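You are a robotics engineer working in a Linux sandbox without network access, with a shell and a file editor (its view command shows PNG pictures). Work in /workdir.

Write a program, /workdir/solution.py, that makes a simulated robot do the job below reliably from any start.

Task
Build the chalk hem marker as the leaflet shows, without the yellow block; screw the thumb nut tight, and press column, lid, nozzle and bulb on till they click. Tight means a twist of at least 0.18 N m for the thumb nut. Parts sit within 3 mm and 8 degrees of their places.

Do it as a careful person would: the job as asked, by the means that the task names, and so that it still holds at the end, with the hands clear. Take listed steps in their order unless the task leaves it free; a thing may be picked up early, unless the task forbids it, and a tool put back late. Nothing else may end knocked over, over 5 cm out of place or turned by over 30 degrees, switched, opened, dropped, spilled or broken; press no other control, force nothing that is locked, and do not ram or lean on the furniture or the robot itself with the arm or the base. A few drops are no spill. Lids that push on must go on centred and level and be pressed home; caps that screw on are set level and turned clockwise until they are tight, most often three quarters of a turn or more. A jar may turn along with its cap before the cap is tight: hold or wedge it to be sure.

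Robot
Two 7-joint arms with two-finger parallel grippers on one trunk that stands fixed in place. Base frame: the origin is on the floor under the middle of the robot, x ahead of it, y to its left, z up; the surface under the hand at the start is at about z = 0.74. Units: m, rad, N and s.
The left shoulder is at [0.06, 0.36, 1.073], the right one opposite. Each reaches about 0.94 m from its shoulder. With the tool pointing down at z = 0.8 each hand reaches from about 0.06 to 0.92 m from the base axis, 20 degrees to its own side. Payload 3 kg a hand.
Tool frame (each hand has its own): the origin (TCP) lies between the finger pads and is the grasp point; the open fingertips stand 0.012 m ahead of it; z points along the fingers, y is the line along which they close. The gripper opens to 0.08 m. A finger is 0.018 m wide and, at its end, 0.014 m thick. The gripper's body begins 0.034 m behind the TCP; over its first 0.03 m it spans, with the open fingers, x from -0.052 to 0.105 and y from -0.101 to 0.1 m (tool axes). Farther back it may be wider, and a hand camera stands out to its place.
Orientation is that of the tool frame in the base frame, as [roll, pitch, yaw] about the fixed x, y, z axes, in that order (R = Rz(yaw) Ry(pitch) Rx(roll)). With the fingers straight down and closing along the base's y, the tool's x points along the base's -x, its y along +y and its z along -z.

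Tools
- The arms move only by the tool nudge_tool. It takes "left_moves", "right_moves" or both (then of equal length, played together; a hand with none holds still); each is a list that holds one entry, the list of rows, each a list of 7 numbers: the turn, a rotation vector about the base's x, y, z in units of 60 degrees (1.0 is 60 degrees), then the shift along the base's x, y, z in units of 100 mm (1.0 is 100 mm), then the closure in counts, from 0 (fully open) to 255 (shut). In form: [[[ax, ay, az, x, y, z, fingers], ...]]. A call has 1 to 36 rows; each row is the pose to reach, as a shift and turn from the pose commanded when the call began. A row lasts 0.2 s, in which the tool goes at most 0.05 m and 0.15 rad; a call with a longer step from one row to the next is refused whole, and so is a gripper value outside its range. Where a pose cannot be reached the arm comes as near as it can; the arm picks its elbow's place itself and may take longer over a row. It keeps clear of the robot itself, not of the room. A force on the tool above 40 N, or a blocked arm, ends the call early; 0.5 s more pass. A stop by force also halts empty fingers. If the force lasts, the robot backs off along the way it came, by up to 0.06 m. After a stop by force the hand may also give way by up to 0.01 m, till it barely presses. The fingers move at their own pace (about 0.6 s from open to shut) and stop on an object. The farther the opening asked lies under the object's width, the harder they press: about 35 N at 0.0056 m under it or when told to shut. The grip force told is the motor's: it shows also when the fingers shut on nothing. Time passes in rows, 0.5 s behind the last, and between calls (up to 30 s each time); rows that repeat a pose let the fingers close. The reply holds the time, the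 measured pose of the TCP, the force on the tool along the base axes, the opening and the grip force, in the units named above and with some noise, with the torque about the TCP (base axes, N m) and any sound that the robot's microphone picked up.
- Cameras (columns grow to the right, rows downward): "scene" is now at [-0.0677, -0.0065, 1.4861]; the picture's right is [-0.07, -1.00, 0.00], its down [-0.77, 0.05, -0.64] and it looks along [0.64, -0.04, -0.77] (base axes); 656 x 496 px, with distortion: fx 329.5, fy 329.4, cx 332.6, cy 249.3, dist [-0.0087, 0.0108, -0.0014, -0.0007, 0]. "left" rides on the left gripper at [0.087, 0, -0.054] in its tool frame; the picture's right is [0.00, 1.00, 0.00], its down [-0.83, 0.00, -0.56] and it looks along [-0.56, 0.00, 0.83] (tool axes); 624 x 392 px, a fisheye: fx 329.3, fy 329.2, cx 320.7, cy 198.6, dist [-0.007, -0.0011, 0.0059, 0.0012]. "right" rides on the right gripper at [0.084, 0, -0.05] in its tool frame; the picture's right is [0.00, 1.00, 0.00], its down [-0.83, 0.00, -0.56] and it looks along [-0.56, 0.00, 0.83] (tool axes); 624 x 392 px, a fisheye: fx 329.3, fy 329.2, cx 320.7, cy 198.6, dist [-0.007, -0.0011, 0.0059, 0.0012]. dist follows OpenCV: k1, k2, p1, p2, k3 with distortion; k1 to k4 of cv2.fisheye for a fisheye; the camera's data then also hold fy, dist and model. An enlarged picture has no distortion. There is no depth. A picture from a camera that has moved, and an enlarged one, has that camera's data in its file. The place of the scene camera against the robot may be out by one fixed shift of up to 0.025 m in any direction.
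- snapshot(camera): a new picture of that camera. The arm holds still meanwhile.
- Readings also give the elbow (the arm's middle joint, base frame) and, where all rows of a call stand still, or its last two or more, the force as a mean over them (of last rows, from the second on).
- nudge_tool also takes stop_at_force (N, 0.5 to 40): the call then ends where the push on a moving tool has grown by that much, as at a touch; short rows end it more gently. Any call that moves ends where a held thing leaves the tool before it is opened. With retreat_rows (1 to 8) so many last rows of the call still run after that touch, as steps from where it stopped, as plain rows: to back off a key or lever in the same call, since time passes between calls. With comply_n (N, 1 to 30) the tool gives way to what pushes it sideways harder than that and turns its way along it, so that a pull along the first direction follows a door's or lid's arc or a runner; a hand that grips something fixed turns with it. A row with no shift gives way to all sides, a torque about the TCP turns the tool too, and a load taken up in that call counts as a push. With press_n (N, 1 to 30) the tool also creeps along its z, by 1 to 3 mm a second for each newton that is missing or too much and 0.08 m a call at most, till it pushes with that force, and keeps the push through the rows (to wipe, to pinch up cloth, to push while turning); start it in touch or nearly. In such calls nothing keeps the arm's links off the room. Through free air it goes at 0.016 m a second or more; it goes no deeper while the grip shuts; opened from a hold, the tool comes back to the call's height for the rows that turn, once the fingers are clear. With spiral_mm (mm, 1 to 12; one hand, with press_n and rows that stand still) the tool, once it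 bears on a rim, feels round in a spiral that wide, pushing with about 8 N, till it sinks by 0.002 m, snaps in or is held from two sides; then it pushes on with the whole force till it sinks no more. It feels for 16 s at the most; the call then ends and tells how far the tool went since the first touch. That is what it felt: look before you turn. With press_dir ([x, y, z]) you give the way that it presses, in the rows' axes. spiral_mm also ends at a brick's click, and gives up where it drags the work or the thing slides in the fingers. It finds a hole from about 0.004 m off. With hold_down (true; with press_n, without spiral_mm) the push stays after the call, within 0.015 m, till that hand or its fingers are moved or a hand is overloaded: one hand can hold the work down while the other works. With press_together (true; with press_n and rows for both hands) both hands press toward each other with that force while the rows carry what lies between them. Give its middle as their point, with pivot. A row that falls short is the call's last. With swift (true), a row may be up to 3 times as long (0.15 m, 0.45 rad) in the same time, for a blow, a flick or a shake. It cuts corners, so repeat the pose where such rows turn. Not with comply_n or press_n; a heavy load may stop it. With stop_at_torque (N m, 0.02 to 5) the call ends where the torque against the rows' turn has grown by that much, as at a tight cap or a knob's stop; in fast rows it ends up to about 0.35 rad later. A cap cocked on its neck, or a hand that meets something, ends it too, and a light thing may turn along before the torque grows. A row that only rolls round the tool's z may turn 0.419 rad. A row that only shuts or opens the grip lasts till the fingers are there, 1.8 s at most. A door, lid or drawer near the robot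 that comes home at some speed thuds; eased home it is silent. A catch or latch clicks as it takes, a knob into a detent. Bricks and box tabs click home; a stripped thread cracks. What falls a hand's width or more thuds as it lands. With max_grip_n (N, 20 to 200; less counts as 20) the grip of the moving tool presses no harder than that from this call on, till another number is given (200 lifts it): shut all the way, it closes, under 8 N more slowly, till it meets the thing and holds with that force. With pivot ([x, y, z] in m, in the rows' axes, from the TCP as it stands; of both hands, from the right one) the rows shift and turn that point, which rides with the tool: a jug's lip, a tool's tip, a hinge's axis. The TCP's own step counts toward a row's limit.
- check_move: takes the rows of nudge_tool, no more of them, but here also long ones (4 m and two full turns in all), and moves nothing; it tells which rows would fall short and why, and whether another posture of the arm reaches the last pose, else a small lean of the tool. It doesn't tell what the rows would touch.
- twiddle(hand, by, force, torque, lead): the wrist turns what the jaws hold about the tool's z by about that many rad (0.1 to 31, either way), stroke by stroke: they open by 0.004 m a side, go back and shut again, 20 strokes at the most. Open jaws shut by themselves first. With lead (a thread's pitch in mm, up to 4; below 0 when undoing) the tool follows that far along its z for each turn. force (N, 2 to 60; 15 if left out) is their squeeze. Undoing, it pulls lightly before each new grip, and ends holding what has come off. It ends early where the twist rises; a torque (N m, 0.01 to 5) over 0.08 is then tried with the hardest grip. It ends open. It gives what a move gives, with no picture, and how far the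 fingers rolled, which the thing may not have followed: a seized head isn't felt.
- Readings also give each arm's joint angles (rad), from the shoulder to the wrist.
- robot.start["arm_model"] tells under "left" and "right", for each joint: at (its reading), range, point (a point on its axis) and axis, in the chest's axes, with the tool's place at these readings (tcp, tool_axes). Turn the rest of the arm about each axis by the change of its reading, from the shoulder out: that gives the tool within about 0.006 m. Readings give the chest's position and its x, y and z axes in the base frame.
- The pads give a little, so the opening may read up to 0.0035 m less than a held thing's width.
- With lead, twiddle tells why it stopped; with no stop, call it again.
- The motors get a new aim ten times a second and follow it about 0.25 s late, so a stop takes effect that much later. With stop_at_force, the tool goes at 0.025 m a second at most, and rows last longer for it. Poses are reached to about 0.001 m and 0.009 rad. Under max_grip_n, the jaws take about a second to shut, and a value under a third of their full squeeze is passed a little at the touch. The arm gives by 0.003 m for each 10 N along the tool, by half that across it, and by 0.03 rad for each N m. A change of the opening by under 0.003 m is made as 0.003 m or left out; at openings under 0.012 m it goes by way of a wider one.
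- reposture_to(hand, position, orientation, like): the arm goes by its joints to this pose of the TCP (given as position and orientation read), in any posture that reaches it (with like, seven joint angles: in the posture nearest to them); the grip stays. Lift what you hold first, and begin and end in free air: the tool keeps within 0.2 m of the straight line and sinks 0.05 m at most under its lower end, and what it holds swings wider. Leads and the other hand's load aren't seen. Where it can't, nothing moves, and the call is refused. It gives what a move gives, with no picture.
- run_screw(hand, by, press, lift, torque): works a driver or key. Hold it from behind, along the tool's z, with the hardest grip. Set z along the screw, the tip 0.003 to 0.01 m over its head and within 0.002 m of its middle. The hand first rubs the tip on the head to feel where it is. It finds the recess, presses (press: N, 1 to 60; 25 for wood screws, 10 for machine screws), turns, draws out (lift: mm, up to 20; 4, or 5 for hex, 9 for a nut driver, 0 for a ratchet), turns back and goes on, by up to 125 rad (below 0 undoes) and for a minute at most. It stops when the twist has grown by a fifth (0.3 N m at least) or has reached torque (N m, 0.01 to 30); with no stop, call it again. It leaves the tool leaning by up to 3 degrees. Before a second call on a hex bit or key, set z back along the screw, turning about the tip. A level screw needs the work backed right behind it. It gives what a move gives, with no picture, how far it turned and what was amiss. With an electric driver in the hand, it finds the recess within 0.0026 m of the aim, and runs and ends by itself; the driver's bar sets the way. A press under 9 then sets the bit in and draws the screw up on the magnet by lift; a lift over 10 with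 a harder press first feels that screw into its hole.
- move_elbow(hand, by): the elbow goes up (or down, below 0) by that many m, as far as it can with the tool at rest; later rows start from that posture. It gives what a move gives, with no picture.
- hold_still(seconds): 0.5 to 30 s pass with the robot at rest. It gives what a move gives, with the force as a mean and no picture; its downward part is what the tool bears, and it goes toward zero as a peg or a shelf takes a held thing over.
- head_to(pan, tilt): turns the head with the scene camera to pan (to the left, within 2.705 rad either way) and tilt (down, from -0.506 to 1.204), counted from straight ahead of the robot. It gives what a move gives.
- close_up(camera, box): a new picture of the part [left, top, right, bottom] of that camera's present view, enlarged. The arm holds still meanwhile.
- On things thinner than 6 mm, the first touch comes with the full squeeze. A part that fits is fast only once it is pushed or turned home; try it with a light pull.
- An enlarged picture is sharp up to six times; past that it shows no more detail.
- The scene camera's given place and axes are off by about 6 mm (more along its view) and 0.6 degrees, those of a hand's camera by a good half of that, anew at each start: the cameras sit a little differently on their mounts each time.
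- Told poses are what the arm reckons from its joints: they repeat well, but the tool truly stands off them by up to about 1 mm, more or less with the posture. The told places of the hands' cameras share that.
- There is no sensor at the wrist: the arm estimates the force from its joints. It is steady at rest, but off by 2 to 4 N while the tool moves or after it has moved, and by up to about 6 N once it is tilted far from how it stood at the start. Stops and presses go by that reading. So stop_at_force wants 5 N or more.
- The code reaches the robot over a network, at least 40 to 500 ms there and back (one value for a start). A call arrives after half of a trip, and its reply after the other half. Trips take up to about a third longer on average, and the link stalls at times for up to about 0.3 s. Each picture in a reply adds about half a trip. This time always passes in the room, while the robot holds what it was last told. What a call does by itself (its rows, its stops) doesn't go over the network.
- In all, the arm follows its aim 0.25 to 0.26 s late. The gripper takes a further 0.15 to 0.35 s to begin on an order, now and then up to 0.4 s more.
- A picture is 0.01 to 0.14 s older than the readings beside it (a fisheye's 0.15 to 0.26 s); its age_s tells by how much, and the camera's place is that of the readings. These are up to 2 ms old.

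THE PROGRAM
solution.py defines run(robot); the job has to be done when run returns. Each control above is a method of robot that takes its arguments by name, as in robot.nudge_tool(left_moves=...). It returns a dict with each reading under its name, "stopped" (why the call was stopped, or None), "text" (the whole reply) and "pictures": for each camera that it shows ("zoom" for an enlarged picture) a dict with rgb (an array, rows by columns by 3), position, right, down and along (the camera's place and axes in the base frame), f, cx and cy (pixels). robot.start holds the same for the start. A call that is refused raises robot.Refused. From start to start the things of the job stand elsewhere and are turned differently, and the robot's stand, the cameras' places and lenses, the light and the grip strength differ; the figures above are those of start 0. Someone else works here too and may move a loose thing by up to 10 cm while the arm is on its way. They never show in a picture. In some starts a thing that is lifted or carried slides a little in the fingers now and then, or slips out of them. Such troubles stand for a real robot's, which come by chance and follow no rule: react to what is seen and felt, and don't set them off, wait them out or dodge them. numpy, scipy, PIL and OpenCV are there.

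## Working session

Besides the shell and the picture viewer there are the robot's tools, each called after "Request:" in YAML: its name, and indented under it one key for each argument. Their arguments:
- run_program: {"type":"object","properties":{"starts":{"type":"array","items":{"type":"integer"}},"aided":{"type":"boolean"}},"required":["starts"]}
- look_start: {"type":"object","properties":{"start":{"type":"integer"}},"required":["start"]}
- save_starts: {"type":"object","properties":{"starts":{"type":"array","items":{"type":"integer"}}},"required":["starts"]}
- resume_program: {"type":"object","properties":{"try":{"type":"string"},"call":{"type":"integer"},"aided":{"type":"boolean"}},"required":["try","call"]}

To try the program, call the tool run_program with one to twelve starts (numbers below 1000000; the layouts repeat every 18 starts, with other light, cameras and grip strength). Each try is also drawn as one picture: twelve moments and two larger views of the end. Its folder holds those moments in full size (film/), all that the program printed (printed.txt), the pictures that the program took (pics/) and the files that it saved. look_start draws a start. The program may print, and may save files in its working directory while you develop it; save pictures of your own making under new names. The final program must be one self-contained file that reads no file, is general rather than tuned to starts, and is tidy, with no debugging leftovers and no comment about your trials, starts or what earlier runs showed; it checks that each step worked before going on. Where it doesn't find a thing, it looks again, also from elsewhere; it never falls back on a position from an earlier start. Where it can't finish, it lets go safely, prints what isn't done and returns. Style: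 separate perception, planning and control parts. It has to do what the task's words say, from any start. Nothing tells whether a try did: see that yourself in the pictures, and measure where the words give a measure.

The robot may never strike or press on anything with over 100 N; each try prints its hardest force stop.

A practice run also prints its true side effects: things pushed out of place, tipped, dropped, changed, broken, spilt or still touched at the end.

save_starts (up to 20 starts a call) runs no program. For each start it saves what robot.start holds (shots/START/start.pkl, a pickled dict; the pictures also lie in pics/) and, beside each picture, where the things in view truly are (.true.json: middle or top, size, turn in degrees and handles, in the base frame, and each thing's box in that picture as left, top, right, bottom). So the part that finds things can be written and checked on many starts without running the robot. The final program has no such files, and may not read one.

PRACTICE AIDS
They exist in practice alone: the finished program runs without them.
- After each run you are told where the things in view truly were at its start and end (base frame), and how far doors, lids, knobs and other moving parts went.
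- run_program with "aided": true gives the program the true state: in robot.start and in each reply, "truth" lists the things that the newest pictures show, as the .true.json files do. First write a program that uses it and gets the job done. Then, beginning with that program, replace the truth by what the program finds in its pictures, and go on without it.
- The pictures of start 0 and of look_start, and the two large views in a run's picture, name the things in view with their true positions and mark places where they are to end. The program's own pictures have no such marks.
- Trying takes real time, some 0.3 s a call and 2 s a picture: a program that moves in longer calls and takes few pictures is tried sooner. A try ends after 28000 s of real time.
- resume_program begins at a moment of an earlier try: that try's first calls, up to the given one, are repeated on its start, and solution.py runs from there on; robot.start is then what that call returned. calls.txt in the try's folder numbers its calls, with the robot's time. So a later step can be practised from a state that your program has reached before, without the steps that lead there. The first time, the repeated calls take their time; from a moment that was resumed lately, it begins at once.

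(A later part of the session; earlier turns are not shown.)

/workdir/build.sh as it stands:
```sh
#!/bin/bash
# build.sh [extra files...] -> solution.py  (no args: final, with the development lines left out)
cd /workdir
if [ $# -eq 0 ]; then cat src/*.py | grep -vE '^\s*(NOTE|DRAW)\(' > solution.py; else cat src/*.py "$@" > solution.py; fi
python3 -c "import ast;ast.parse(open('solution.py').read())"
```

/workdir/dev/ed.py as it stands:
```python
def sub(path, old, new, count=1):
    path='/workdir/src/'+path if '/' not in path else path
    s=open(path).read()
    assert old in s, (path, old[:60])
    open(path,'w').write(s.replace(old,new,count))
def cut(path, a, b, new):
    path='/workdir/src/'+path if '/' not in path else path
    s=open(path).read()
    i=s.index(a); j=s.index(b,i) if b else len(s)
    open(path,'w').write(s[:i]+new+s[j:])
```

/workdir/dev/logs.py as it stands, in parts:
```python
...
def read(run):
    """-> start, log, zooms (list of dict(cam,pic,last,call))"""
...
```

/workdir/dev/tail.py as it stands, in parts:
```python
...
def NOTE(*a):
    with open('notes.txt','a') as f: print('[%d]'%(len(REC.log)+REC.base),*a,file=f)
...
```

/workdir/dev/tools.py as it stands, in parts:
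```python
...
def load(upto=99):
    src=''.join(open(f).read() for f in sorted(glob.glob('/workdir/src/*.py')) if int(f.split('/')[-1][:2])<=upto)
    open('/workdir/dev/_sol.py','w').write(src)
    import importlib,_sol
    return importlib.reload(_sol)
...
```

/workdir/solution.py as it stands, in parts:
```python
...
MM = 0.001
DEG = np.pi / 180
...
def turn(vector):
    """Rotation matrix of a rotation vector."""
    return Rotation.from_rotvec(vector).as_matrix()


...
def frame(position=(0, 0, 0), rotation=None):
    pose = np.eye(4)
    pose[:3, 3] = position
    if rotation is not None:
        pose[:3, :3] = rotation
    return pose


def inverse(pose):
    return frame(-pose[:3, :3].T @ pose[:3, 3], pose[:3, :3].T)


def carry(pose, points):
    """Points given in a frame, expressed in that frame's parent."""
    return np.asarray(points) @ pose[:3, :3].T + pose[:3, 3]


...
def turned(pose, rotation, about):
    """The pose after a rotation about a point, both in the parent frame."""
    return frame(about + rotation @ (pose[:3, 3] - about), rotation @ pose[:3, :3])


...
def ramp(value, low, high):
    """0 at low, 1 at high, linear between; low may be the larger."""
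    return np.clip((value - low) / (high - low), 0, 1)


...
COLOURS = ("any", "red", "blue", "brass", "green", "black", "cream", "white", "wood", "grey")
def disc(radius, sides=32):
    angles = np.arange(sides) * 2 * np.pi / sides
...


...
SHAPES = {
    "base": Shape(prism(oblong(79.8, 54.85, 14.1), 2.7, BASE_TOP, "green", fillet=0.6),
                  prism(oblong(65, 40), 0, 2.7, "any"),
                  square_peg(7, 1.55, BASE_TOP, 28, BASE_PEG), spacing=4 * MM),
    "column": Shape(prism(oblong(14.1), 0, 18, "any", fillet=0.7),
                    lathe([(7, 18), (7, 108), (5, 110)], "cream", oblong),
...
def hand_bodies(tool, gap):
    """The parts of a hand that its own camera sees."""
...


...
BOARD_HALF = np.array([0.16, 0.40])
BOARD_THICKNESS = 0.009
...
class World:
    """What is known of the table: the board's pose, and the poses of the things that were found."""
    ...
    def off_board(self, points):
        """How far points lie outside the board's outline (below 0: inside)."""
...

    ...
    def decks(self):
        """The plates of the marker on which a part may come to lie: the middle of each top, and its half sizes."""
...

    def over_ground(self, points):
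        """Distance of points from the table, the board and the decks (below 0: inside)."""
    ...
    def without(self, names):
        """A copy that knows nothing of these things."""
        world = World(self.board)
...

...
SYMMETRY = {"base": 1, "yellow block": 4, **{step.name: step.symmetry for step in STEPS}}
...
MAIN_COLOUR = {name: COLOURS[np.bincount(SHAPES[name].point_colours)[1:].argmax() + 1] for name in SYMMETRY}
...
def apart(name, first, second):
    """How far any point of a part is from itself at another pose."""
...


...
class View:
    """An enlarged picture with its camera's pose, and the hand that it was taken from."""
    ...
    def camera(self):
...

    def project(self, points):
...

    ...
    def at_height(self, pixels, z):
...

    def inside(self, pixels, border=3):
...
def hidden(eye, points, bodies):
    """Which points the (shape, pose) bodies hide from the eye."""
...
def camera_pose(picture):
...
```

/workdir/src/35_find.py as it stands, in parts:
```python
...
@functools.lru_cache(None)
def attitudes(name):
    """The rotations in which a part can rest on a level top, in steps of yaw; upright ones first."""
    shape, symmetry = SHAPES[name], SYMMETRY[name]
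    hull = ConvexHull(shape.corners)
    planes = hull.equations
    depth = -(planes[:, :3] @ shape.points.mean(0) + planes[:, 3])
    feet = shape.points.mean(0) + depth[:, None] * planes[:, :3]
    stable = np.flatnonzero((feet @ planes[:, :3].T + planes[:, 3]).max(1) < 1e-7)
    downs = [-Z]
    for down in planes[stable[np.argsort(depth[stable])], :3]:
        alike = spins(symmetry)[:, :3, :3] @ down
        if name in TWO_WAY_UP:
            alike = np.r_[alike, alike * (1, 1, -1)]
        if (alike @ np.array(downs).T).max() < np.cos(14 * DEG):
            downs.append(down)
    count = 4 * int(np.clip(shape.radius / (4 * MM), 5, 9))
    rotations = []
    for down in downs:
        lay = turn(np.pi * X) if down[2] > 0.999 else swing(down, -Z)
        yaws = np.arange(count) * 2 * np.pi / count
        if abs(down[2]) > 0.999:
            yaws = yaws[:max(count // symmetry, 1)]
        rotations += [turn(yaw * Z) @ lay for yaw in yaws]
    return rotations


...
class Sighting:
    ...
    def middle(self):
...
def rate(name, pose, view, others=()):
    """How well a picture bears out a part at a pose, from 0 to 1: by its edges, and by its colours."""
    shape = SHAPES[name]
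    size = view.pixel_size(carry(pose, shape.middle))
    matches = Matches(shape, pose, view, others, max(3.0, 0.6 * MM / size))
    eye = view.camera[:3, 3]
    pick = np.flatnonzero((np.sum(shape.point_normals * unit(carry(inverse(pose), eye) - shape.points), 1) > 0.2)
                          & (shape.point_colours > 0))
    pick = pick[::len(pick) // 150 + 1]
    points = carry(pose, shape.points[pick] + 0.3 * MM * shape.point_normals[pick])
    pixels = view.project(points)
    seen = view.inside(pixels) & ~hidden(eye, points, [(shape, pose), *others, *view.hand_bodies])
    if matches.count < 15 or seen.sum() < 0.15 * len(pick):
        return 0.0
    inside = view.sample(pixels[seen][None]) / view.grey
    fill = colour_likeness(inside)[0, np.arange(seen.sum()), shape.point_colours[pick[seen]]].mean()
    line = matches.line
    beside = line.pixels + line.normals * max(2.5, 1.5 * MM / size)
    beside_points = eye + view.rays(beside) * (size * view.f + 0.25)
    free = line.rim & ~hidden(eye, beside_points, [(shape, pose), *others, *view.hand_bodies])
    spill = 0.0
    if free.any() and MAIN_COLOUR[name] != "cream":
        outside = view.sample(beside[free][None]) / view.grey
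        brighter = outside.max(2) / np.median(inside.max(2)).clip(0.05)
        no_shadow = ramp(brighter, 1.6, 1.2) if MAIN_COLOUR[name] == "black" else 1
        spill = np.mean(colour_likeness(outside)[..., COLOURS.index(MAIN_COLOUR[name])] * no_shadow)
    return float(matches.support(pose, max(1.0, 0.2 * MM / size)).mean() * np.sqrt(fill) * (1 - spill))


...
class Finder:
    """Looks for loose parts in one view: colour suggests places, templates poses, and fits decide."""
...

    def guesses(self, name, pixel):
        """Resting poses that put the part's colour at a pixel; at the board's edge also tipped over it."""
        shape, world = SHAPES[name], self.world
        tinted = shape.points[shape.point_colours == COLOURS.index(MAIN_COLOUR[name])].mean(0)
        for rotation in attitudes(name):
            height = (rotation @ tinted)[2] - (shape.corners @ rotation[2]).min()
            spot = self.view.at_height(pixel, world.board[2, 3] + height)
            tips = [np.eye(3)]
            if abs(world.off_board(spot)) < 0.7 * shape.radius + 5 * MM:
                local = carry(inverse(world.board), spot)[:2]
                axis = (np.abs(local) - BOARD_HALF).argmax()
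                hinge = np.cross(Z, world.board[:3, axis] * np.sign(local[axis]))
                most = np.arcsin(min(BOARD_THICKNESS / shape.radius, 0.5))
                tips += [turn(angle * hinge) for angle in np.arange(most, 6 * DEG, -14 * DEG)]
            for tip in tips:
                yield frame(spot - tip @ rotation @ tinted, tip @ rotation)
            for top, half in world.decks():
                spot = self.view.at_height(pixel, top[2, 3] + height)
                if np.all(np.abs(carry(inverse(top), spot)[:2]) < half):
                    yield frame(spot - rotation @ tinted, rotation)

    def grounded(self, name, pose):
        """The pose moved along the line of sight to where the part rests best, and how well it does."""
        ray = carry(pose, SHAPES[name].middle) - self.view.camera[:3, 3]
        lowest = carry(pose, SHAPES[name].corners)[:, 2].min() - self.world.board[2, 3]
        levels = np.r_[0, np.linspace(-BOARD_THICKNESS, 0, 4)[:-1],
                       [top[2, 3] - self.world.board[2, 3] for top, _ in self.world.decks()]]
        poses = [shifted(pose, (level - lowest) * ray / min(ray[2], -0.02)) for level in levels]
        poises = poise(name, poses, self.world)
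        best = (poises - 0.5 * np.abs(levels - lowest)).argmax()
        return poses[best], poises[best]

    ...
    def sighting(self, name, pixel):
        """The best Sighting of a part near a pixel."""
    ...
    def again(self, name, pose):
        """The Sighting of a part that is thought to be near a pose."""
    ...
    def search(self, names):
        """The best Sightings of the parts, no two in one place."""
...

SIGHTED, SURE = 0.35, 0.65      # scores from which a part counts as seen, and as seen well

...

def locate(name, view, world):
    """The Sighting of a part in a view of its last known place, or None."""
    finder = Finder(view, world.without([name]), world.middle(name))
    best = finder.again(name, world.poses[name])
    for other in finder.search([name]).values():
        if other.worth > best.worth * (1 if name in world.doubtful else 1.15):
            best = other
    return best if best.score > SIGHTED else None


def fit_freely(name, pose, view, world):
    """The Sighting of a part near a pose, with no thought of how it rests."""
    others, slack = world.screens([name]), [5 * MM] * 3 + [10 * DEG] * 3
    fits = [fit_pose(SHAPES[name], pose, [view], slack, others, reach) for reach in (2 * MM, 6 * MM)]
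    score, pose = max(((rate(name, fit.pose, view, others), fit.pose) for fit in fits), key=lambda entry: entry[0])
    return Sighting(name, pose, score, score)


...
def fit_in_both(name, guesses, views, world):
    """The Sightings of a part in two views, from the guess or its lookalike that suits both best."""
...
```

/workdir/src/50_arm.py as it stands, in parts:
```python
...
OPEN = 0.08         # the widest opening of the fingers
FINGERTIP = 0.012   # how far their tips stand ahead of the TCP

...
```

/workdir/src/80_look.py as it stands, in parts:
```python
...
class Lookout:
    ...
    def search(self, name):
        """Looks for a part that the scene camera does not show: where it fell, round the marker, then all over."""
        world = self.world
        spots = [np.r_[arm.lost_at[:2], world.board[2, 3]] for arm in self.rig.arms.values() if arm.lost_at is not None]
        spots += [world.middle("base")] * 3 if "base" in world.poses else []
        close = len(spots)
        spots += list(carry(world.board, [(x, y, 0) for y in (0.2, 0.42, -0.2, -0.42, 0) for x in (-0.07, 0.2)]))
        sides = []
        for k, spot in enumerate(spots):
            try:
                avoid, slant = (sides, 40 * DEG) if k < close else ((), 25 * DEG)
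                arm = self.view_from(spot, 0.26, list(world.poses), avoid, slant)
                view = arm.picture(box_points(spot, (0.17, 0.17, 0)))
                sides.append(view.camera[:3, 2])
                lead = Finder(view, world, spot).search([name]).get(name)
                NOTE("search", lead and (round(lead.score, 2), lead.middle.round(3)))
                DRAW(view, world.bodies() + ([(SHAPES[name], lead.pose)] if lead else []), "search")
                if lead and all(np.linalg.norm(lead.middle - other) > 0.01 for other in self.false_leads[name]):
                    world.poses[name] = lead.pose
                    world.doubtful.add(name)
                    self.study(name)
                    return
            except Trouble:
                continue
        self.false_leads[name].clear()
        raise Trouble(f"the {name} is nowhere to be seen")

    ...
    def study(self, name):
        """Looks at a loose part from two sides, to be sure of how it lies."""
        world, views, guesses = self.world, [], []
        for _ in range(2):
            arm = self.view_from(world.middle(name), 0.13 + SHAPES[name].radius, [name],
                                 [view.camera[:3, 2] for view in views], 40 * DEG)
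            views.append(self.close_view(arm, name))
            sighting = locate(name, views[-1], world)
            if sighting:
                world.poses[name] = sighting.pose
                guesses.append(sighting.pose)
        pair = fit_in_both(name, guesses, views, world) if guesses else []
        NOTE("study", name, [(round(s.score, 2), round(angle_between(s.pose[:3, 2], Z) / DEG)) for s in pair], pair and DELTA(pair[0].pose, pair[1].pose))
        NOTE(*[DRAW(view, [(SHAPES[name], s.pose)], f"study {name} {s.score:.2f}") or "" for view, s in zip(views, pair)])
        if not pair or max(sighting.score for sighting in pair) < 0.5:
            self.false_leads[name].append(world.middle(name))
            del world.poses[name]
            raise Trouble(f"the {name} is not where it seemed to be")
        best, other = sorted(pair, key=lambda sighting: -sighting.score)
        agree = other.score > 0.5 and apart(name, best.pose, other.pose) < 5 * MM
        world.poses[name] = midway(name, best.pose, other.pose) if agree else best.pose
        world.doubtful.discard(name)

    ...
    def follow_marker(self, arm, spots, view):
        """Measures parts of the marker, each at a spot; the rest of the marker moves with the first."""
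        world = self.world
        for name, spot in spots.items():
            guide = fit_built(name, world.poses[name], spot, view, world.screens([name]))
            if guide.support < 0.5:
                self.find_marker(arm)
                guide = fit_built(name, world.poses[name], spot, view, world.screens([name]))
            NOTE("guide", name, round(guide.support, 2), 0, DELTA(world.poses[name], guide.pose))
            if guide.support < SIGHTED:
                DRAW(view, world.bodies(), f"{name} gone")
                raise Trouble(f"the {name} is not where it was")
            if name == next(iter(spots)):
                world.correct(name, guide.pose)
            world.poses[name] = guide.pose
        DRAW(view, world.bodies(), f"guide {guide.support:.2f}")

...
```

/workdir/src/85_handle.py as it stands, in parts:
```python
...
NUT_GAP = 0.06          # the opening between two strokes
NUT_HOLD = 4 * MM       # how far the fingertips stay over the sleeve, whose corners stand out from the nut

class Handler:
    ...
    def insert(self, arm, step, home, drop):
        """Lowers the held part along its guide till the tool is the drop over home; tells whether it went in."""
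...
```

```bash
cd /workdir; sed -n 88,95p src/50_arm.py; python3 - <<'E'
import sys,re; sys.path.insert(0,'dev')
from ed import *
s=open('src/85_handle.py').read(); s=re.sub(r' *NOTE\("touch press".*\n','',s); open('src/85_handle.py','w').write(s)
sub('50_arm.py','FINGERTIP = 0.012   # how far their tips stand ahead of the TCP','FINGERTIP = 0.013   # how far ahead of the TCP their tips touch a thing')
sub('85_handle.py','NUT_HOLD = 4 * MM       #','NUT_HOLD = 3.5 * MM     #')
sub('35_find.py','''def attitudes(name):
    """The rotations in which a part can rest on a level top, in steps of yaw; upright ones first."""
''','''def attitudes(name, propped=False):
    """The rotations in which a part can rest on a level top, or propped up, in steps of yaw; upright ones first."""
''')
sub('35_find.py','''    downs = [-Z]
    for down in planes[stable[np.argsort(depth[stable])], :3]:
''','''    downs, faces = [-Z], planes[stable[np.argsort(depth[stable])], :3]
    if propped:
        slants = [(*disc(np.sin(slant), 16)[k], -np.cos(slant)) for slant in np.arange(9) * np.pi / 8 for k in range(16)]
        faces = np.r_[faces, slants]
    for down in faces:
''')
sub('35_find.py','''SIGHTED, SURE = 0.35''','''class ProppedFinder(Finder):
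    """Looks for parts that lean or lie on other things, and so may have any attitude."""

    def guesses(self, name, pixel):
        for rotation in attitudes(name, True):
            yield self.guess(name, rotation, pixel, self.world.board[2, 3])

    def grounded(self, name, pose):
        return pose, 1.0

    def fitted(self, name, pose):
        return fit_freely(name, pose, self.view, self.world)


SIGHTED, SURE = 0.35''')
cut('35_find.py','    def guesses(self, name, pixel):\n        """Resting','    def grounded(self, name, pose):\n        """The pose moved','''    def guess(self, name, rotation, pixel, level, tip=np.eye(3)):
        """The pose in which a part that stands on a level, and is then tipped, has its colour at a pixel."""
        shape = SHAPES[name]
        tinted = rotation @ shape.points[shape.point_colours == COLOURS.index(MAIN_COLOUR[name])].mean(0)
        spot = self.view.at_height(pixel, level + tinted[2] - (shape.corners @ rotation[2]).min())
        return frame(spot - tip @ tinted, tip @ rotation), spot

    def guesses(self, name, pixel):
        """Resting poses that put the part's colour at a pixel; at the board's edge also tipped over it."""
        shape, world = SHAPES[name], self.world
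        for rotation in attitudes(name):
            pose, spot = self.guess(name, rotation, pixel, world.board[2, 3])
            yield pose
            if abs(world.off_board(spot)) < 0.7 * shape.radius + 5 * MM:
                local = carry(inverse(world.board), spot)[:2]
                axis = (np.abs(local) - BOARD_HALF).argmax()
                hinge = np.cross(Z, world.board[:3, axis] * np.sign(local[axis]))
                most = np.arcsin(min(BOARD_THICKNESS / shape.radius, 0.5))
                for angle in np.arange(most, 6 * DEG, -14 * DEG):
                    yield turned(pose, turn(angle * hinge), spot)
            for top, half in world.decks():
                pose, spot = self.guess(name, rotation, pixel, top[2, 3])
                if np.all(np.abs(carry(inverse(top), spot)[:2]) < half):
                    yield pose

''')
sub('35_find.py','''    def guess(self, name, rotation, pixel, level, tip=np.eye(3)):
        """The pose in which a part that stands on a level, and is then tipped, has its colour at a pixel."""
''','''    def guess(self, name, rotation, pixel, height):
        """The pose in which a part that rests at a height has its colour at a pixel, and the middle of that colour."""
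''')
sub('35_find.py','pixel, level + tinted[2]','pixel, height + tinted[2]')
sub('35_find.py','return frame(spot - tip @ tinted, tip @ rotation), spot','return frame(spot - tinted, rotation), spot')
sub('35_find.py','yield self.guess(name, rotation, pixel, self.world.board[2, 3])','yield self.guess(name, rotation, pixel, self.world.board[2, 3])[0]')
E
./build.sh dev/tail.py; cat > dev/t63.py <<'E'
import sys,pickle,json,time; sys.path.insert(0,'/workdir')
from solution import *
import solution as S
from PIL import Image
st=pickle.load(open('runs/026_start103/cp_lid.pkl','rb')); s=st['start']
world=World(st['board']); world.poses=dict(st['poses']); world.built=st['built']
tool0=frame(s['right_position'],Rotation.from_euler('xyz',s['right_orientation']).as_matrix())
told=inverse(tool0)@camera_pose(s['pictures']['right']); mount,grey=st['arms']['right'][:2]
def view(n):
    p=json.load(open('runs/025_start103/pics/%d_zoom.json'%n)); p['rgb']=np.array(Image.open('runs/025_start103/pics/%d_zoom.png'%n).convert('RGB'))
    v=View(p,camera_pose(p)@inverse(told),mount,grey); v.hand_bodies=hand_bodies(v.tool,0.08); return v
world.poses['lid']=frame((0.732,-0.182,0.749)); world.doubtful.add('lid')
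print({n:(len(attitudes(n)),len(attitudes(n,True))) for n in SYMMETRY})
for ns in ((401,404),(419,422)):
    vs=[view(n) for n in ns]
    for v in vs:
        for K in (Finder,ProppedFinder):
            t=time.time(); r=K(v,world.without(['lid']),world.middle('lid')).search(['lid']).get('lid')
            print(K.__name__,r and (round(r.score,2),r.middle.round(4),r.pose[:3,2].round(2)),'%.1fs'%(time.time()-t))
        if r:
            print('  pair',[(round(x.score,2),x.middle.round(4),x.pose[:3,2].round(2)) for x in fit_in_both('lid',[r.pose],vs,world)])
E
export OMP_NUM_THREADS=1 OPENBLAS_NUM_THREADS=1; python3 dev/t63.py
```

```text
# Balls that hold the forearm: share of the way from the wrist to the elbow, shift along the wrist's axis, radius.
LIMB_BALLS = np.array([(0, aside, 0.06) for aside in (-0.08, -0.04, 0, 0.04, 0.08)]
                      + [(share, aside, 0.05) for share in (0.18, 0.36) for aside in (-0.07, 0, 0.07)]
                      + [(0.55, 0, 0.075), (1, 0, 0.1)])
OPEN = 0.08         # the widest opening of the fingers
FINGERTIP = 0.012   # how far their tips stand ahead of the TCP

{'base': (216, 3528), 'yellow block': (25, 285), 'column': (54, 882), 'blue block': (25, 285), 'red block': (25, 285), 'carriage': (216, 3456), 'sleeve': (25, 285), 'nut': (21, 81), 'jar': (26, 170), 'sieve': (22, 142), 'lid': (22, 142), 'nozzle': (192, 3104), 'pipe': (112, 1372), 'bulb': (58, 198)}
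Finder None 0.4s
ProppedFinder (0.86, array([ 0.7325, -0.1822,  0.7631]), array([ 0.01, -0.39,  0.92])) 0.9s
  pair [(0.87, array([ 0.7325, -0.1822,  0.7631]), array([ 0.01, -0.39,  0.92])), (0.72, array([ 0.7328, -0.1818,  0.7631]), array([ 0.  , -0.39,  0.92]))]
Finder None 0.4s
ProppedFinder (0.72, array([ 0.7328, -0.1818,  0.7631]), array([ 0.01, -0.39,  0.92])) 0.7s
  pair [(0.87, array([ 0.7325, -0.1822,  0.7631]), array([ 0.01, -0.39,  0.92])), (0.72, array([ 0.7328, -0.1818,  0.7631]), array([ 0.  , -0.39,  0.92]))]
Finder None 0.4s
ProppedFinder (0.86, array([ 0.7324, -0.182 ,  0.7631]), array([ 0.01, -0.39,  0.92])) 0.9s
  pair [(0.86, array([ 0.7324, -0.182 ,  0.7631]), array([ 0.01, -0.39,  0.92])), (0.73, array([ 0.7327, -0.182 ,  0.763 ]), array([ 0.01, -0.39,  0.92]))]
Finder None 0.7s
ProppedFinder (0.73, array([ 0.7327, -0.1821,  0.763 ]), array([ 0.  , -0.39,  0.92])) 1.8s
  pair [(0.86, array([ 0.7324, -0.182 ,  0.7631]), array([ 0.01, -0.39,  0.92])), (0.73, array([ 0.7327, -0.182 ,  0.763 ]), array([ 0.01, -0.39,  0.92]))]
```

```bash
cd /workdir; python3 - <<'E'
import sys,re; sys.path.insert(0,'dev')
from ed import *
cut('35_find.py','def locate(name, view, world):','def fit_freely(','''def or_propped(name, sighting, view, world, focus):
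    """A Sighting of a resting part, or if that is poor, a far better one of the part propped up; else None."""
    score = sighting.score if sighting else 0
    if score < FAIR:
        other = ProppedFinder(view, world, focus).search([name]).get(name)
        if other and other.score > max(FAIR, score) + 0.1:
            return other
    return sighting if score > SIGHTED else None


def locate(name, view, world):
    """The Sighting of a part in a view of its last known place, or None."""
    scene = view, world.without([name]), world.middle(name)
    finder = Finder(*scene)
    best = finder.again(name, world.poses[name])
    for other in finder.search([name]).values():
        if other.worth > best.worth * (1 if name in world.doubtful else 1.15):
            best = other
    return or_propped(name, best, *scene)


''')
sub('35_find.py','SIGHTED, SURE = 0.35, 0.65      # scores from which a part counts as seen, and as seen well','SIGHTED, FAIR, SURE = 0.35, 0.5, 0.65       # scores from which a part counts as seen, fairly seen and well seen')
sub('80_look.py','''                lead = Finder(view, world, spot).search([name]).get(name)
''','''                lead = or_propped(name, Finder(view, world, spot).search([name]).get(name), view, world, spot)
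''')
sub('80_look.py','for sighting in pair) < 0.5:','for sighting in pair) < FAIR:')
sub('80_look.py','other.score > 0.5 and','other.score > FAIR and')
sub('80_look.py','if guide.support < 0.5:','if guide.support < FAIR:')
sub('35_find.py','''        slants = [(*disc(np.sin(slant), 16)[k], -np.cos(slant)) for slant in np.arange(9) * np.pi / 8 for k in range(16)]
        faces = np.r_[faces, slants]
''','''        slants = np.linspace(0, np.pi, 9)
        faces = np.r_[faces, [(x, y, -np.cos(slant)) for slant in slants for x, y in disc(np.sin(slant), 16)]]
''')
E
./build.sh dev/tail.py; cp solution.py dev/sol_dev.py; cat > dev/t64.py <<'E'
import sys,pickle,json,time,re,glob,os; sys.path.insert(0,'/workdir/dev')
from sol_dev import *
from PIL import Image
for run in sys.argv[1:]:
    s,log=pickle.load(open('runs/%s/log.pkl'%run,'rb'))
    pics={}
    for f in glob.glob('runs/%s/pics/*_zoom.json'%run):
        p=json.load(open(f)); pics[(tuple(p['position']),round(p['cx'],1),round(p['f'],1))]=f
    for line in open('runs/%s/notes.txt'%run):
        m=re.match(r'\[(\d+)\] inspect (.*?) \(',line)
        if not m: continue
        i,name=int(m[1]),m[2]; n,k,q=log[i-1]; p=dict(q['pictures']['zoom']); hand=k['camera']
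        f=pics[(tuple(np.round(p['position'],4)),round(p['cx'],1),round(p['f'],1))]; p['rgb']=np.array(Image.open(f[:-4]+'png').convert('RGB'))
        st=pickle.load(open('runs/%s/cp_%s.pkl'%(run,name.split()[0]),'rb'))
        world=World(st['board']); world.poses=dict(st['poses']); world.built=st['built']
        if name not in world.poses: continue
        tool0=frame(s[hand+'_position'],Rotation.from_euler('xyz',s[hand+'_orientation']).as_matrix()); told=inverse(tool0)@camera_pose(s['pictures'][hand])
        v=View(p,camera_pose(p)@inverse(told),*st['arms'][hand][:2]); v.hand_bodies=hand_bodies(v.tool,0.05)
        out=[]
        for other in SYMMETRY:
            if other==name or other in ('base','carriage') or (other in world.poses and np.linalg.norm(world.middle(other)-world.middle(name))<0.1): continue
            t=time.time(); r=ProppedFinder(v,world.without([name,other]),world.middle(name)).search([other]).get(other)
            if r: out.append('%s %.2f %.0fs'%(other,r.score,time.time()-t))
        t=time.time(); r=ProppedFinder(v,world.without([name]),world.middle(name)).search([name]).get(name)
        print(run,name,r and (round(r.score,2),round(apart(name,r.pose,world.poses[name])*1e3)),'%.0fs'%(time.time()-t),'| false:',out,flush=True)
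E
export OMP_NUM_THREADS=1 OPENBLAS_NUM_THREADS=1; (timeout 400 python3 dev/t64.py 026_start103 > /tmp/a1.txt 2>&1 &  timeout 400 python3 dev/t64.py 023_start60 > /tmp/a2.txt 2>&1; wait); cat /tmp/a1.txt /tmp/a2.txt; awk '{print $1,$2,$4}' runs/025_start103/calls.txt | sed -n 255,300p | tr '\n' ';'
```

```text
026_start103 column (0.97, 3) 5s | false: ['yellow block 0.90 1s', 'blue block 0.95 1s', 'sleeve 0.45 2s', 'jar 0.63 1s', 'lid 0.52 2s', 'nozzle 0.90 22s']
026_start103 blue block (0.93, 4) 1s | false: ['column 0.56 6s', 'nozzle 0.42 15s']
026_start103 red block (0.93, 3) 1s | false: ['column 0.95 3s', 'nozzle 0.53 7s']
026_start103 carriage (0.76, 5) 11s | false: ['column 0.83 3s', 'sieve 0.80 0s', 'lid 0.63 2s', 'nozzle 0.79 6s', 'bulb 0.97 1s']
026_start103 sleeve (0.92, 2) 3s | false: ['column 0.95 3s', 'lid 0.70 2s', 'nozzle 0.93 7s']
026_start103 nut (0.88, 2) 1s | false: ['pipe 0.41 3s']
026_start103 jar (0.82, 3) 1s | false: ['column 0.75 6s', 'sleeve 0.49 3s', 'lid 0.57 2s', 'nozzle 0.57 6s']
026_start103 sieve (0.84, 3) 1s | false: ['column 1.00 3s']
026_start103 lid (0.85, 2) 2s | false: ['sleeve 0.36 2s']
026_start103 nozzle (0.89, 1) 14s | false: ['column 0.68 7s', 'sleeve 0.75 3s']
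026_start103 nozzle (0.85, 104) 6s | false: ['sleeve 0.74 3s', 'lid 0.71 2s']
026_start103 pipe (0.91, 15) 4s | false: ['yellow block 0.41 1s', 'column 0.38 3s', 'nut 0.59 1s', 'sieve 0.62 1s', 'lid 0.36 2s', 'nozzle 0.40 7s']
026_start103 bulb (0.96, 4) 1s | false: ['red block 0.47 1s']
023_start60 column (0.84, 4) 3s | false: ['yellow block 0.87 1s', 'sleeve 0.47 2s', 'nut 0.90 0s', 'lid 0.48 2s', 'nozzle 0.88 29s']
023_start60 blue block (0.97, 35) 1s | false: ['column 0.93 3s', 'sleeve 0.97 3s', 'nozzle 0.81 15s']
023_start60 red block (0.95, 2) 1s | false: ['column 0.37 3s']
023_start60 red block (0.96, 252) 1s | false: []
023_start60 carriage (0.87, 1) 11s | false: ['yellow block 0.76 1s', 'column 0.58 5s', 'sleeve 0.85 2s', 'lid 0.41 2s', 'nozzle 0.65 13s']
023_start60 sleeve (0.81, 1) 1s | false: ['column 0.82 3s', 'lid 0.41 1s', 'nozzle 0.69 7s']
023_start60 nut (0.87, 2) 1s | false: ['column 0.38 3s', 'sieve 0.42 1s', 'pipe 0.37 3s']
023_start60 jar (0.88, 1) 1s | false: ['column 0.66 3s', 'sleeve 0.48 1s', 'nozzle 0.65 15s']
023_start60 sieve (0.9, 0) 1s | false: ['column 0.58 6s', 'nozzle 0.59 16s', 'pipe 0.45 4s']
023_start60 lid (0.9, 1) 1s | false: ['sleeve 0.36 1s']
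Traceback (most recent call last):
  File "/workdir/dev/t64.py", line 22, in <module>
    t=time.time(); r=ProppedFinder(v,world.without([name,other]),world.middle(name)).search([other]).get(other)
                     ~~~~~~~~~~~~~~~~~~~~~~~~~~~~~~~~~~~~~~~~~~~~~~~~~~~~~~~~~~~~~~~~~~~~~~^^^^^^^^^
  File "/workdir/dev/sol_dev.py", line 1106, in search
    found += [self.sighting(name, pixel) for pixel in self.seeds(name, rivals + 2)]
              ~~~~~~~~~~~~~^^^^^^^^^^^^^
  File "/workdir/dev/sol_dev.py", line 1089, in sighting
    found.append(self.fitted(name, pose))
                 ~~~~~~~~~~~^^^^^^^^^^^^
  File "/workdir/dev/sol_dev.py", line 1126, in fitted
    return fit_freely(name, pose, self.view, self.world)
  File "/workdir/dev/sol_dev.py", line 1171, in fit_freely
    score, pose = max(((rate(name, fit.pose, view, others), fit.pose) for fit in fits), key=lambda entry: entry[0])
                  ~~~^^^^^^^^^^^^^^^^^^^^^^^^^^^^^^^^^^^^^^^^^^^^^^^^^^^^^^^^^^^^^^^^^^^^^^^^^^^^^^^^^^^^^^^^^^^^^^
  File "/workdir/dev/sol_dev.py", line 1171, in <genexpr>
    score, pose = max(((rate(name, fit.pose, view, others), fit.pose) for fit in fits), key=lambda entry: entry[0])
                        ~~~~^^^^^^^^^^^^^^^^^^^^^^^^^^^^^^
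  File "/workdir/dev/sol_dev.py", line 913, in rate
    inside = view.sample(pixels[seen][None]) / view.grey
             ~~~~~~~~~~~^^^^^^^^^^^^^^^^^^^^
  File "/workdir/dev/sol_dev.py", line 565, in sample
    return cv2.remap(self.image, pixels[..., 0], pixels[..., 1], cv2.INTER_LINEAR,
           ~~~~~~~~~^^^^^^^^^^^^^^^^^^^^^^^^^^^^^^^^^^^^^^^^^^^^^^^^^^^^^^^^^^^^^^
cv2.error: OpenCV(4.12.0) /io/opencv/modules/imgproc/src/imgwarp.cpp:1703: error: (-215:Assertion failed) !_map1.empty() in function 'remap'

255 495.5 close_up;256 496.4 nudge_tool;257 499.6 nudge_tool;258 501.0 nudge_tool;259 502.3 nudge_tool;260 508.2 nudge_tool;261 510.6 nudge_tool;262 510.7 close_up;263 510.9 close_up;264 511.8 nudge_tool;265 513.6 nudge_tool;266 515.0 nudge_tool;267 516.4 nudge_tool;268 518.4 nudge_tool;269 518.5 close_up;270 524.1 nudge_tool;271 524.2 close_up;272 524.5 close_up;273 525.4 nudge_tool;274 528.6 nudge_tool;275 530.0 nudge_tool;276 531.2 nudge_tool;277 533.4 nudge_tool;278 537.0 nudge_tool;279 537.1 close_up;280 537.2 close_up;281 537.4 close_up;282 537.5 close_up;283 537.7 close_up;284 537.8 close_up;285 538.0 close_up;286 545.8 nudge_tool;287 545.9 close_up;288 547.5 close_up;289 551.0 nudge_tool;290 554.8 nudge_tool;291 554.9 close_up;292 559.3 nudge_tool;293 559.4 close_up;294 563.6 nudge_tool;295 563.7 close_up;296 563.8 close_up;297 564.0 close_up;298 564.1 close_up;299 564.2 close_up;300 564.4 close_up;
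```

```bash
cd /workdir; python3 - <<'E'
import sys,re; sys.path.insert(0,'dev')
from ed import *
sub('35_find.py','seen.sum() < 0.15 * len(pick)','seen.sum() <= 0.15 * len(pick)')
sub('35_find.py','''        return fit_freely(name, pose, self.view, self.world)
''','''        """A free fit, which counts only as far as the part is in full view and within reach of the ground."""
        view, found = self.view, fit_freely(name, pose, self.view, self.world)
        points = carry(found.pose, SHAPES[name].probes)
        shown = view.inside(view.project(points)) & ~hidden(view.camera[:3, 3], points, self.known + view.hand_bodies)
        score = found.score * ramp(shown.mean(), 0.5, 0.85) * ramp(self.world.over_ground(points).min(), -6 * MM, -3 * MM)
        return Sighting(name, found.pose, score, score)
''')
sub('35_find.py','in full view and within reach of the ground','in full view and above the ground')
s=open('dev/t64.py').read()
s=s.replace("if r: out.append(","if r and not (other in world.poses and np.linalg.norm(world.middle(other)-r.middle)<0.03): out.append(").replace("'%s %.2f %.0fs'%(other,r.score,time.time()-t))","'%s %.2f d%.0f'%(other,r.score,1e3*np.linalg.norm(world.middle(name)-r.middle)))")
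open('dev/t64.py','w').write(s)
E
./build.sh dev/tail.py; cp solution.py dev/sol_dev.py; export OMP_NUM_THREADS=1 OPENBLAS_NUM_THREADS=1; (timeout 400 python3 dev/t64.py 026_start103 > /tmp/a1.txt 2>&1 &  timeout 400 python3 dev/t64.py 023_start60 > /tmp/a2.txt 2>&1; wait); cat /tmp/a1.txt /tmp/a2.txt; python3 dev/t63.py | grep Propped
```

```text
026_start103 column (0.97, 3) 5s | false: ['sleeve 0.45 d52', 'lid 0.52 d48', 'nozzle 0.86 d30']
026_start103 blue block (0.93, 4) 1s | false: ['column 0.43 d30', 'nozzle 0.41 d47']
026_start103 red block (0.93, 3) 1s | false: []
026_start103 carriage (0.67, 5) 11s | false: ['lid 0.63 d36', 'nozzle 0.39 d147']
026_start103 sleeve (0.92, 2) 3s | false: ['lid 0.47 d13']
026_start103 nut (0.88, 2) 1s | false: ['pipe 0.41 d24']
026_start103 jar (0.82, 3) 1s | false: ['sleeve 0.39 d31', 'lid 0.35 d38']
026_start103 sieve (0.84, 3) 1s | false: []
026_start103 lid (0.85, 2) 3s | false: ['sleeve 0.36 d17']
026_start103 nozzle (0.89, 1) 15s | false: ['sleeve 0.36 d80']
026_start103 nozzle (0.85, 104) 7s | false: ['lid 0.64 d66']
026_start103 pipe (0.91, 15) 5s | false: ['yellow block 0.41 d13', 'nut 0.59 d13', 'sieve 0.62 d20']
026_start103 bulb (0.96, 4) 1s | false: ['red block 0.47 d10']
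023_start60 column (0.84, 4) 3s | false: ['sleeve 0.47 d54', 'lid 0.48 d48', 'nozzle 0.88 d30']
023_start60 blue block (0.95, 2) 1s | false: []
023_start60 red block (0.95, 2) 1s | false: []
023_start60 red block (0.93, 252) 1s | false: []
023_start60 carriage (0.87, 1) 11s | false: ['column 0.45 d148', 'lid 0.41 d122', 'nozzle 0.65 d78']
023_start60 sleeve (0.81, 1) 1s | false: ['column 0.37 d92', 'lid 0.41 d18', 'nozzle 0.67 d70']
023_start60 nut (0.87, 2) 1s | false: ['sieve 0.42 d10', 'pipe 0.37 d20']
023_start60 jar (0.88, 1) 1s | false: ['nozzle 0.42 d41']
023_start60 sieve (0.9, 0) 1s | false: ['pipe 0.45 d29']
023_start60 lid (0.9, 1) 2s | false: ['sleeve 0.36 d16']
023_start60 nozzle None 26s | false: ['sleeve 0.64 d138', 'lid 0.51 d133']
023_start60 nozzle (0.74, 294) 15s | false: ['column 0.60 d249', 'sleeve 0.45 d328', 'lid 0.43 d325']
023_start60 pipe (0.95, 1) 4s | false: ['yellow block 0.49 d14', 'sleeve 0.43 d27', 'nut 0.58 d13', 'sieve 0.71 d19', 'lid 0.51 d22']
023_start60 bulb (0.97, 0) 1s | false: []
023_start60 bulb (0.4, 28) 2s | false: ['column 0.39 d62']
ProppedFinder (0.86, array([ 0.7325, -0.1822,  0.7631]), array([ 0.01, -0.39,  0.92])) 0.9s
ProppedFinder (0.72, array([ 0.7328, -0.1818,  0.7631]), array([ 0.01, -0.39,  0.92])) 0.9s
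ProppedFinder (0.86, array([ 0.7324, -0.182 ,  0.7631]), array([ 0.01, -0.39,  0.92])) 0.9s
ProppedFinder (0.73, array([ 0.7327, -0.1821,  0.763 ]), array([ 0.  , -0.39,  0.92])) 1.8s
```

```bash
cd /workdir; ls; wc -l src/*.py; ls runs | tail -20; cat build.sh; cat resume.py
```

```text
build.sh
dev
final_v1.py
pics
resume.py
runs
shots
solution.py
src
src_before_tidy
src_v1
start0
    24 src/00_head.py
    67 src/10_frames.py
   117 src/20_mesh.py
    79 src/25_parts.py
    93 src/27_world.py
   122 src/28_steps.py
   249 src/30_fit.py
   608 src/35_find.py
   166 src/50_arm.py
   135 src/55_route.py
   378 src/60_grasp.py
   251 src/70_control.py
   316 src/80_look.py
   281 src/85_handle.py
   117 src/90_job.py
  3003 total
023_start62
023_start63
023_start66
024_start61
025_start100
025_start101
025_start102
025_start103
025_start104
025_start105
025_start106
025_start107
025_start108
025_start109
026_start103
026_start105
027_start105
027_start36
027_start40
027_start61
#!/bin/bash
# build.sh [extra files...] -> solution.py  (no args: final, with the development lines left out)
cd /workdir
if [ $# -eq 0 ]; then cat src/*.py | grep -vE '^\s*(NOTE|DRAW)\(' > solution.py; else cat src/*.py "$@" > solution.py; fi
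python3 -c "import ast;ast.parse(open('solution.py').read())"
"""python3 resume.py RUN PART -> dev solution.py that goes on from that checkpoint; prints the call to resume at."""
import sys,pickle,base64,zlib,subprocess,glob,numpy as np
run,part=sys.argv[1:3]
st=pickle.load(open(glob.glob('/workdir/runs/%s/cp_%s.pkl'%(run,part))[0],'rb'))
s=dict(st['start']); s.pop('truth',None); s['pictures']={c:dict(p,rgb=p['rgb'].shape) for c,p in s['pictures'].items()}; st['start']=s
st['readings'].pop('truth',None)
blob=base64.b64encode(zlib.compress(pickle.dumps(st))).decode()
open('/workdir/dev/_resume.py','w').write('_CP=%r\n'%blob+'''
def _resumed(rec):
    import base64,zlib
    st=_pickle.loads(zlib.decompress(base64.b64decode(_CP))); now=rec.start
    for p in st['start']['pictures'].values(): p['rgb']=np.zeros(p['rgb'],np.uint8)
    rec.start=st['start']; rec.base=st['call']
    job=Job(rec); r=job.rig; r.link.readings=now if 'left_position' in now else st['readings']
    r.world.board=st['board']; r.world.poses=st['poses']; r.world.built=st['built']; r.world.doubtful=st.get('doubtful',set()); r.scene.mount,r.scene.grey=st['scene']
    for h,a in r.arms.items(): a.camera.mount,a.camera.grey,a.aim,a.opening=st['arms'][h]
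    job.lookout.survey=job.handler.gauge_height=lambda:None; job.handler.fast=st.get('fast',set())
    _RESUME_HOOK(job,st)
    global Job_
    real=Job
    globals()['Job']=lambda robot:job
    try: _run0(rec)
    finally: globals()['Job']=real
_run0=_run; _run=_resumed
''')
subprocess.run(['/workdir/build.sh','dev/tail.py','dev/_resume.py']+sys.argv[3:]); print('call',st['call'])
```

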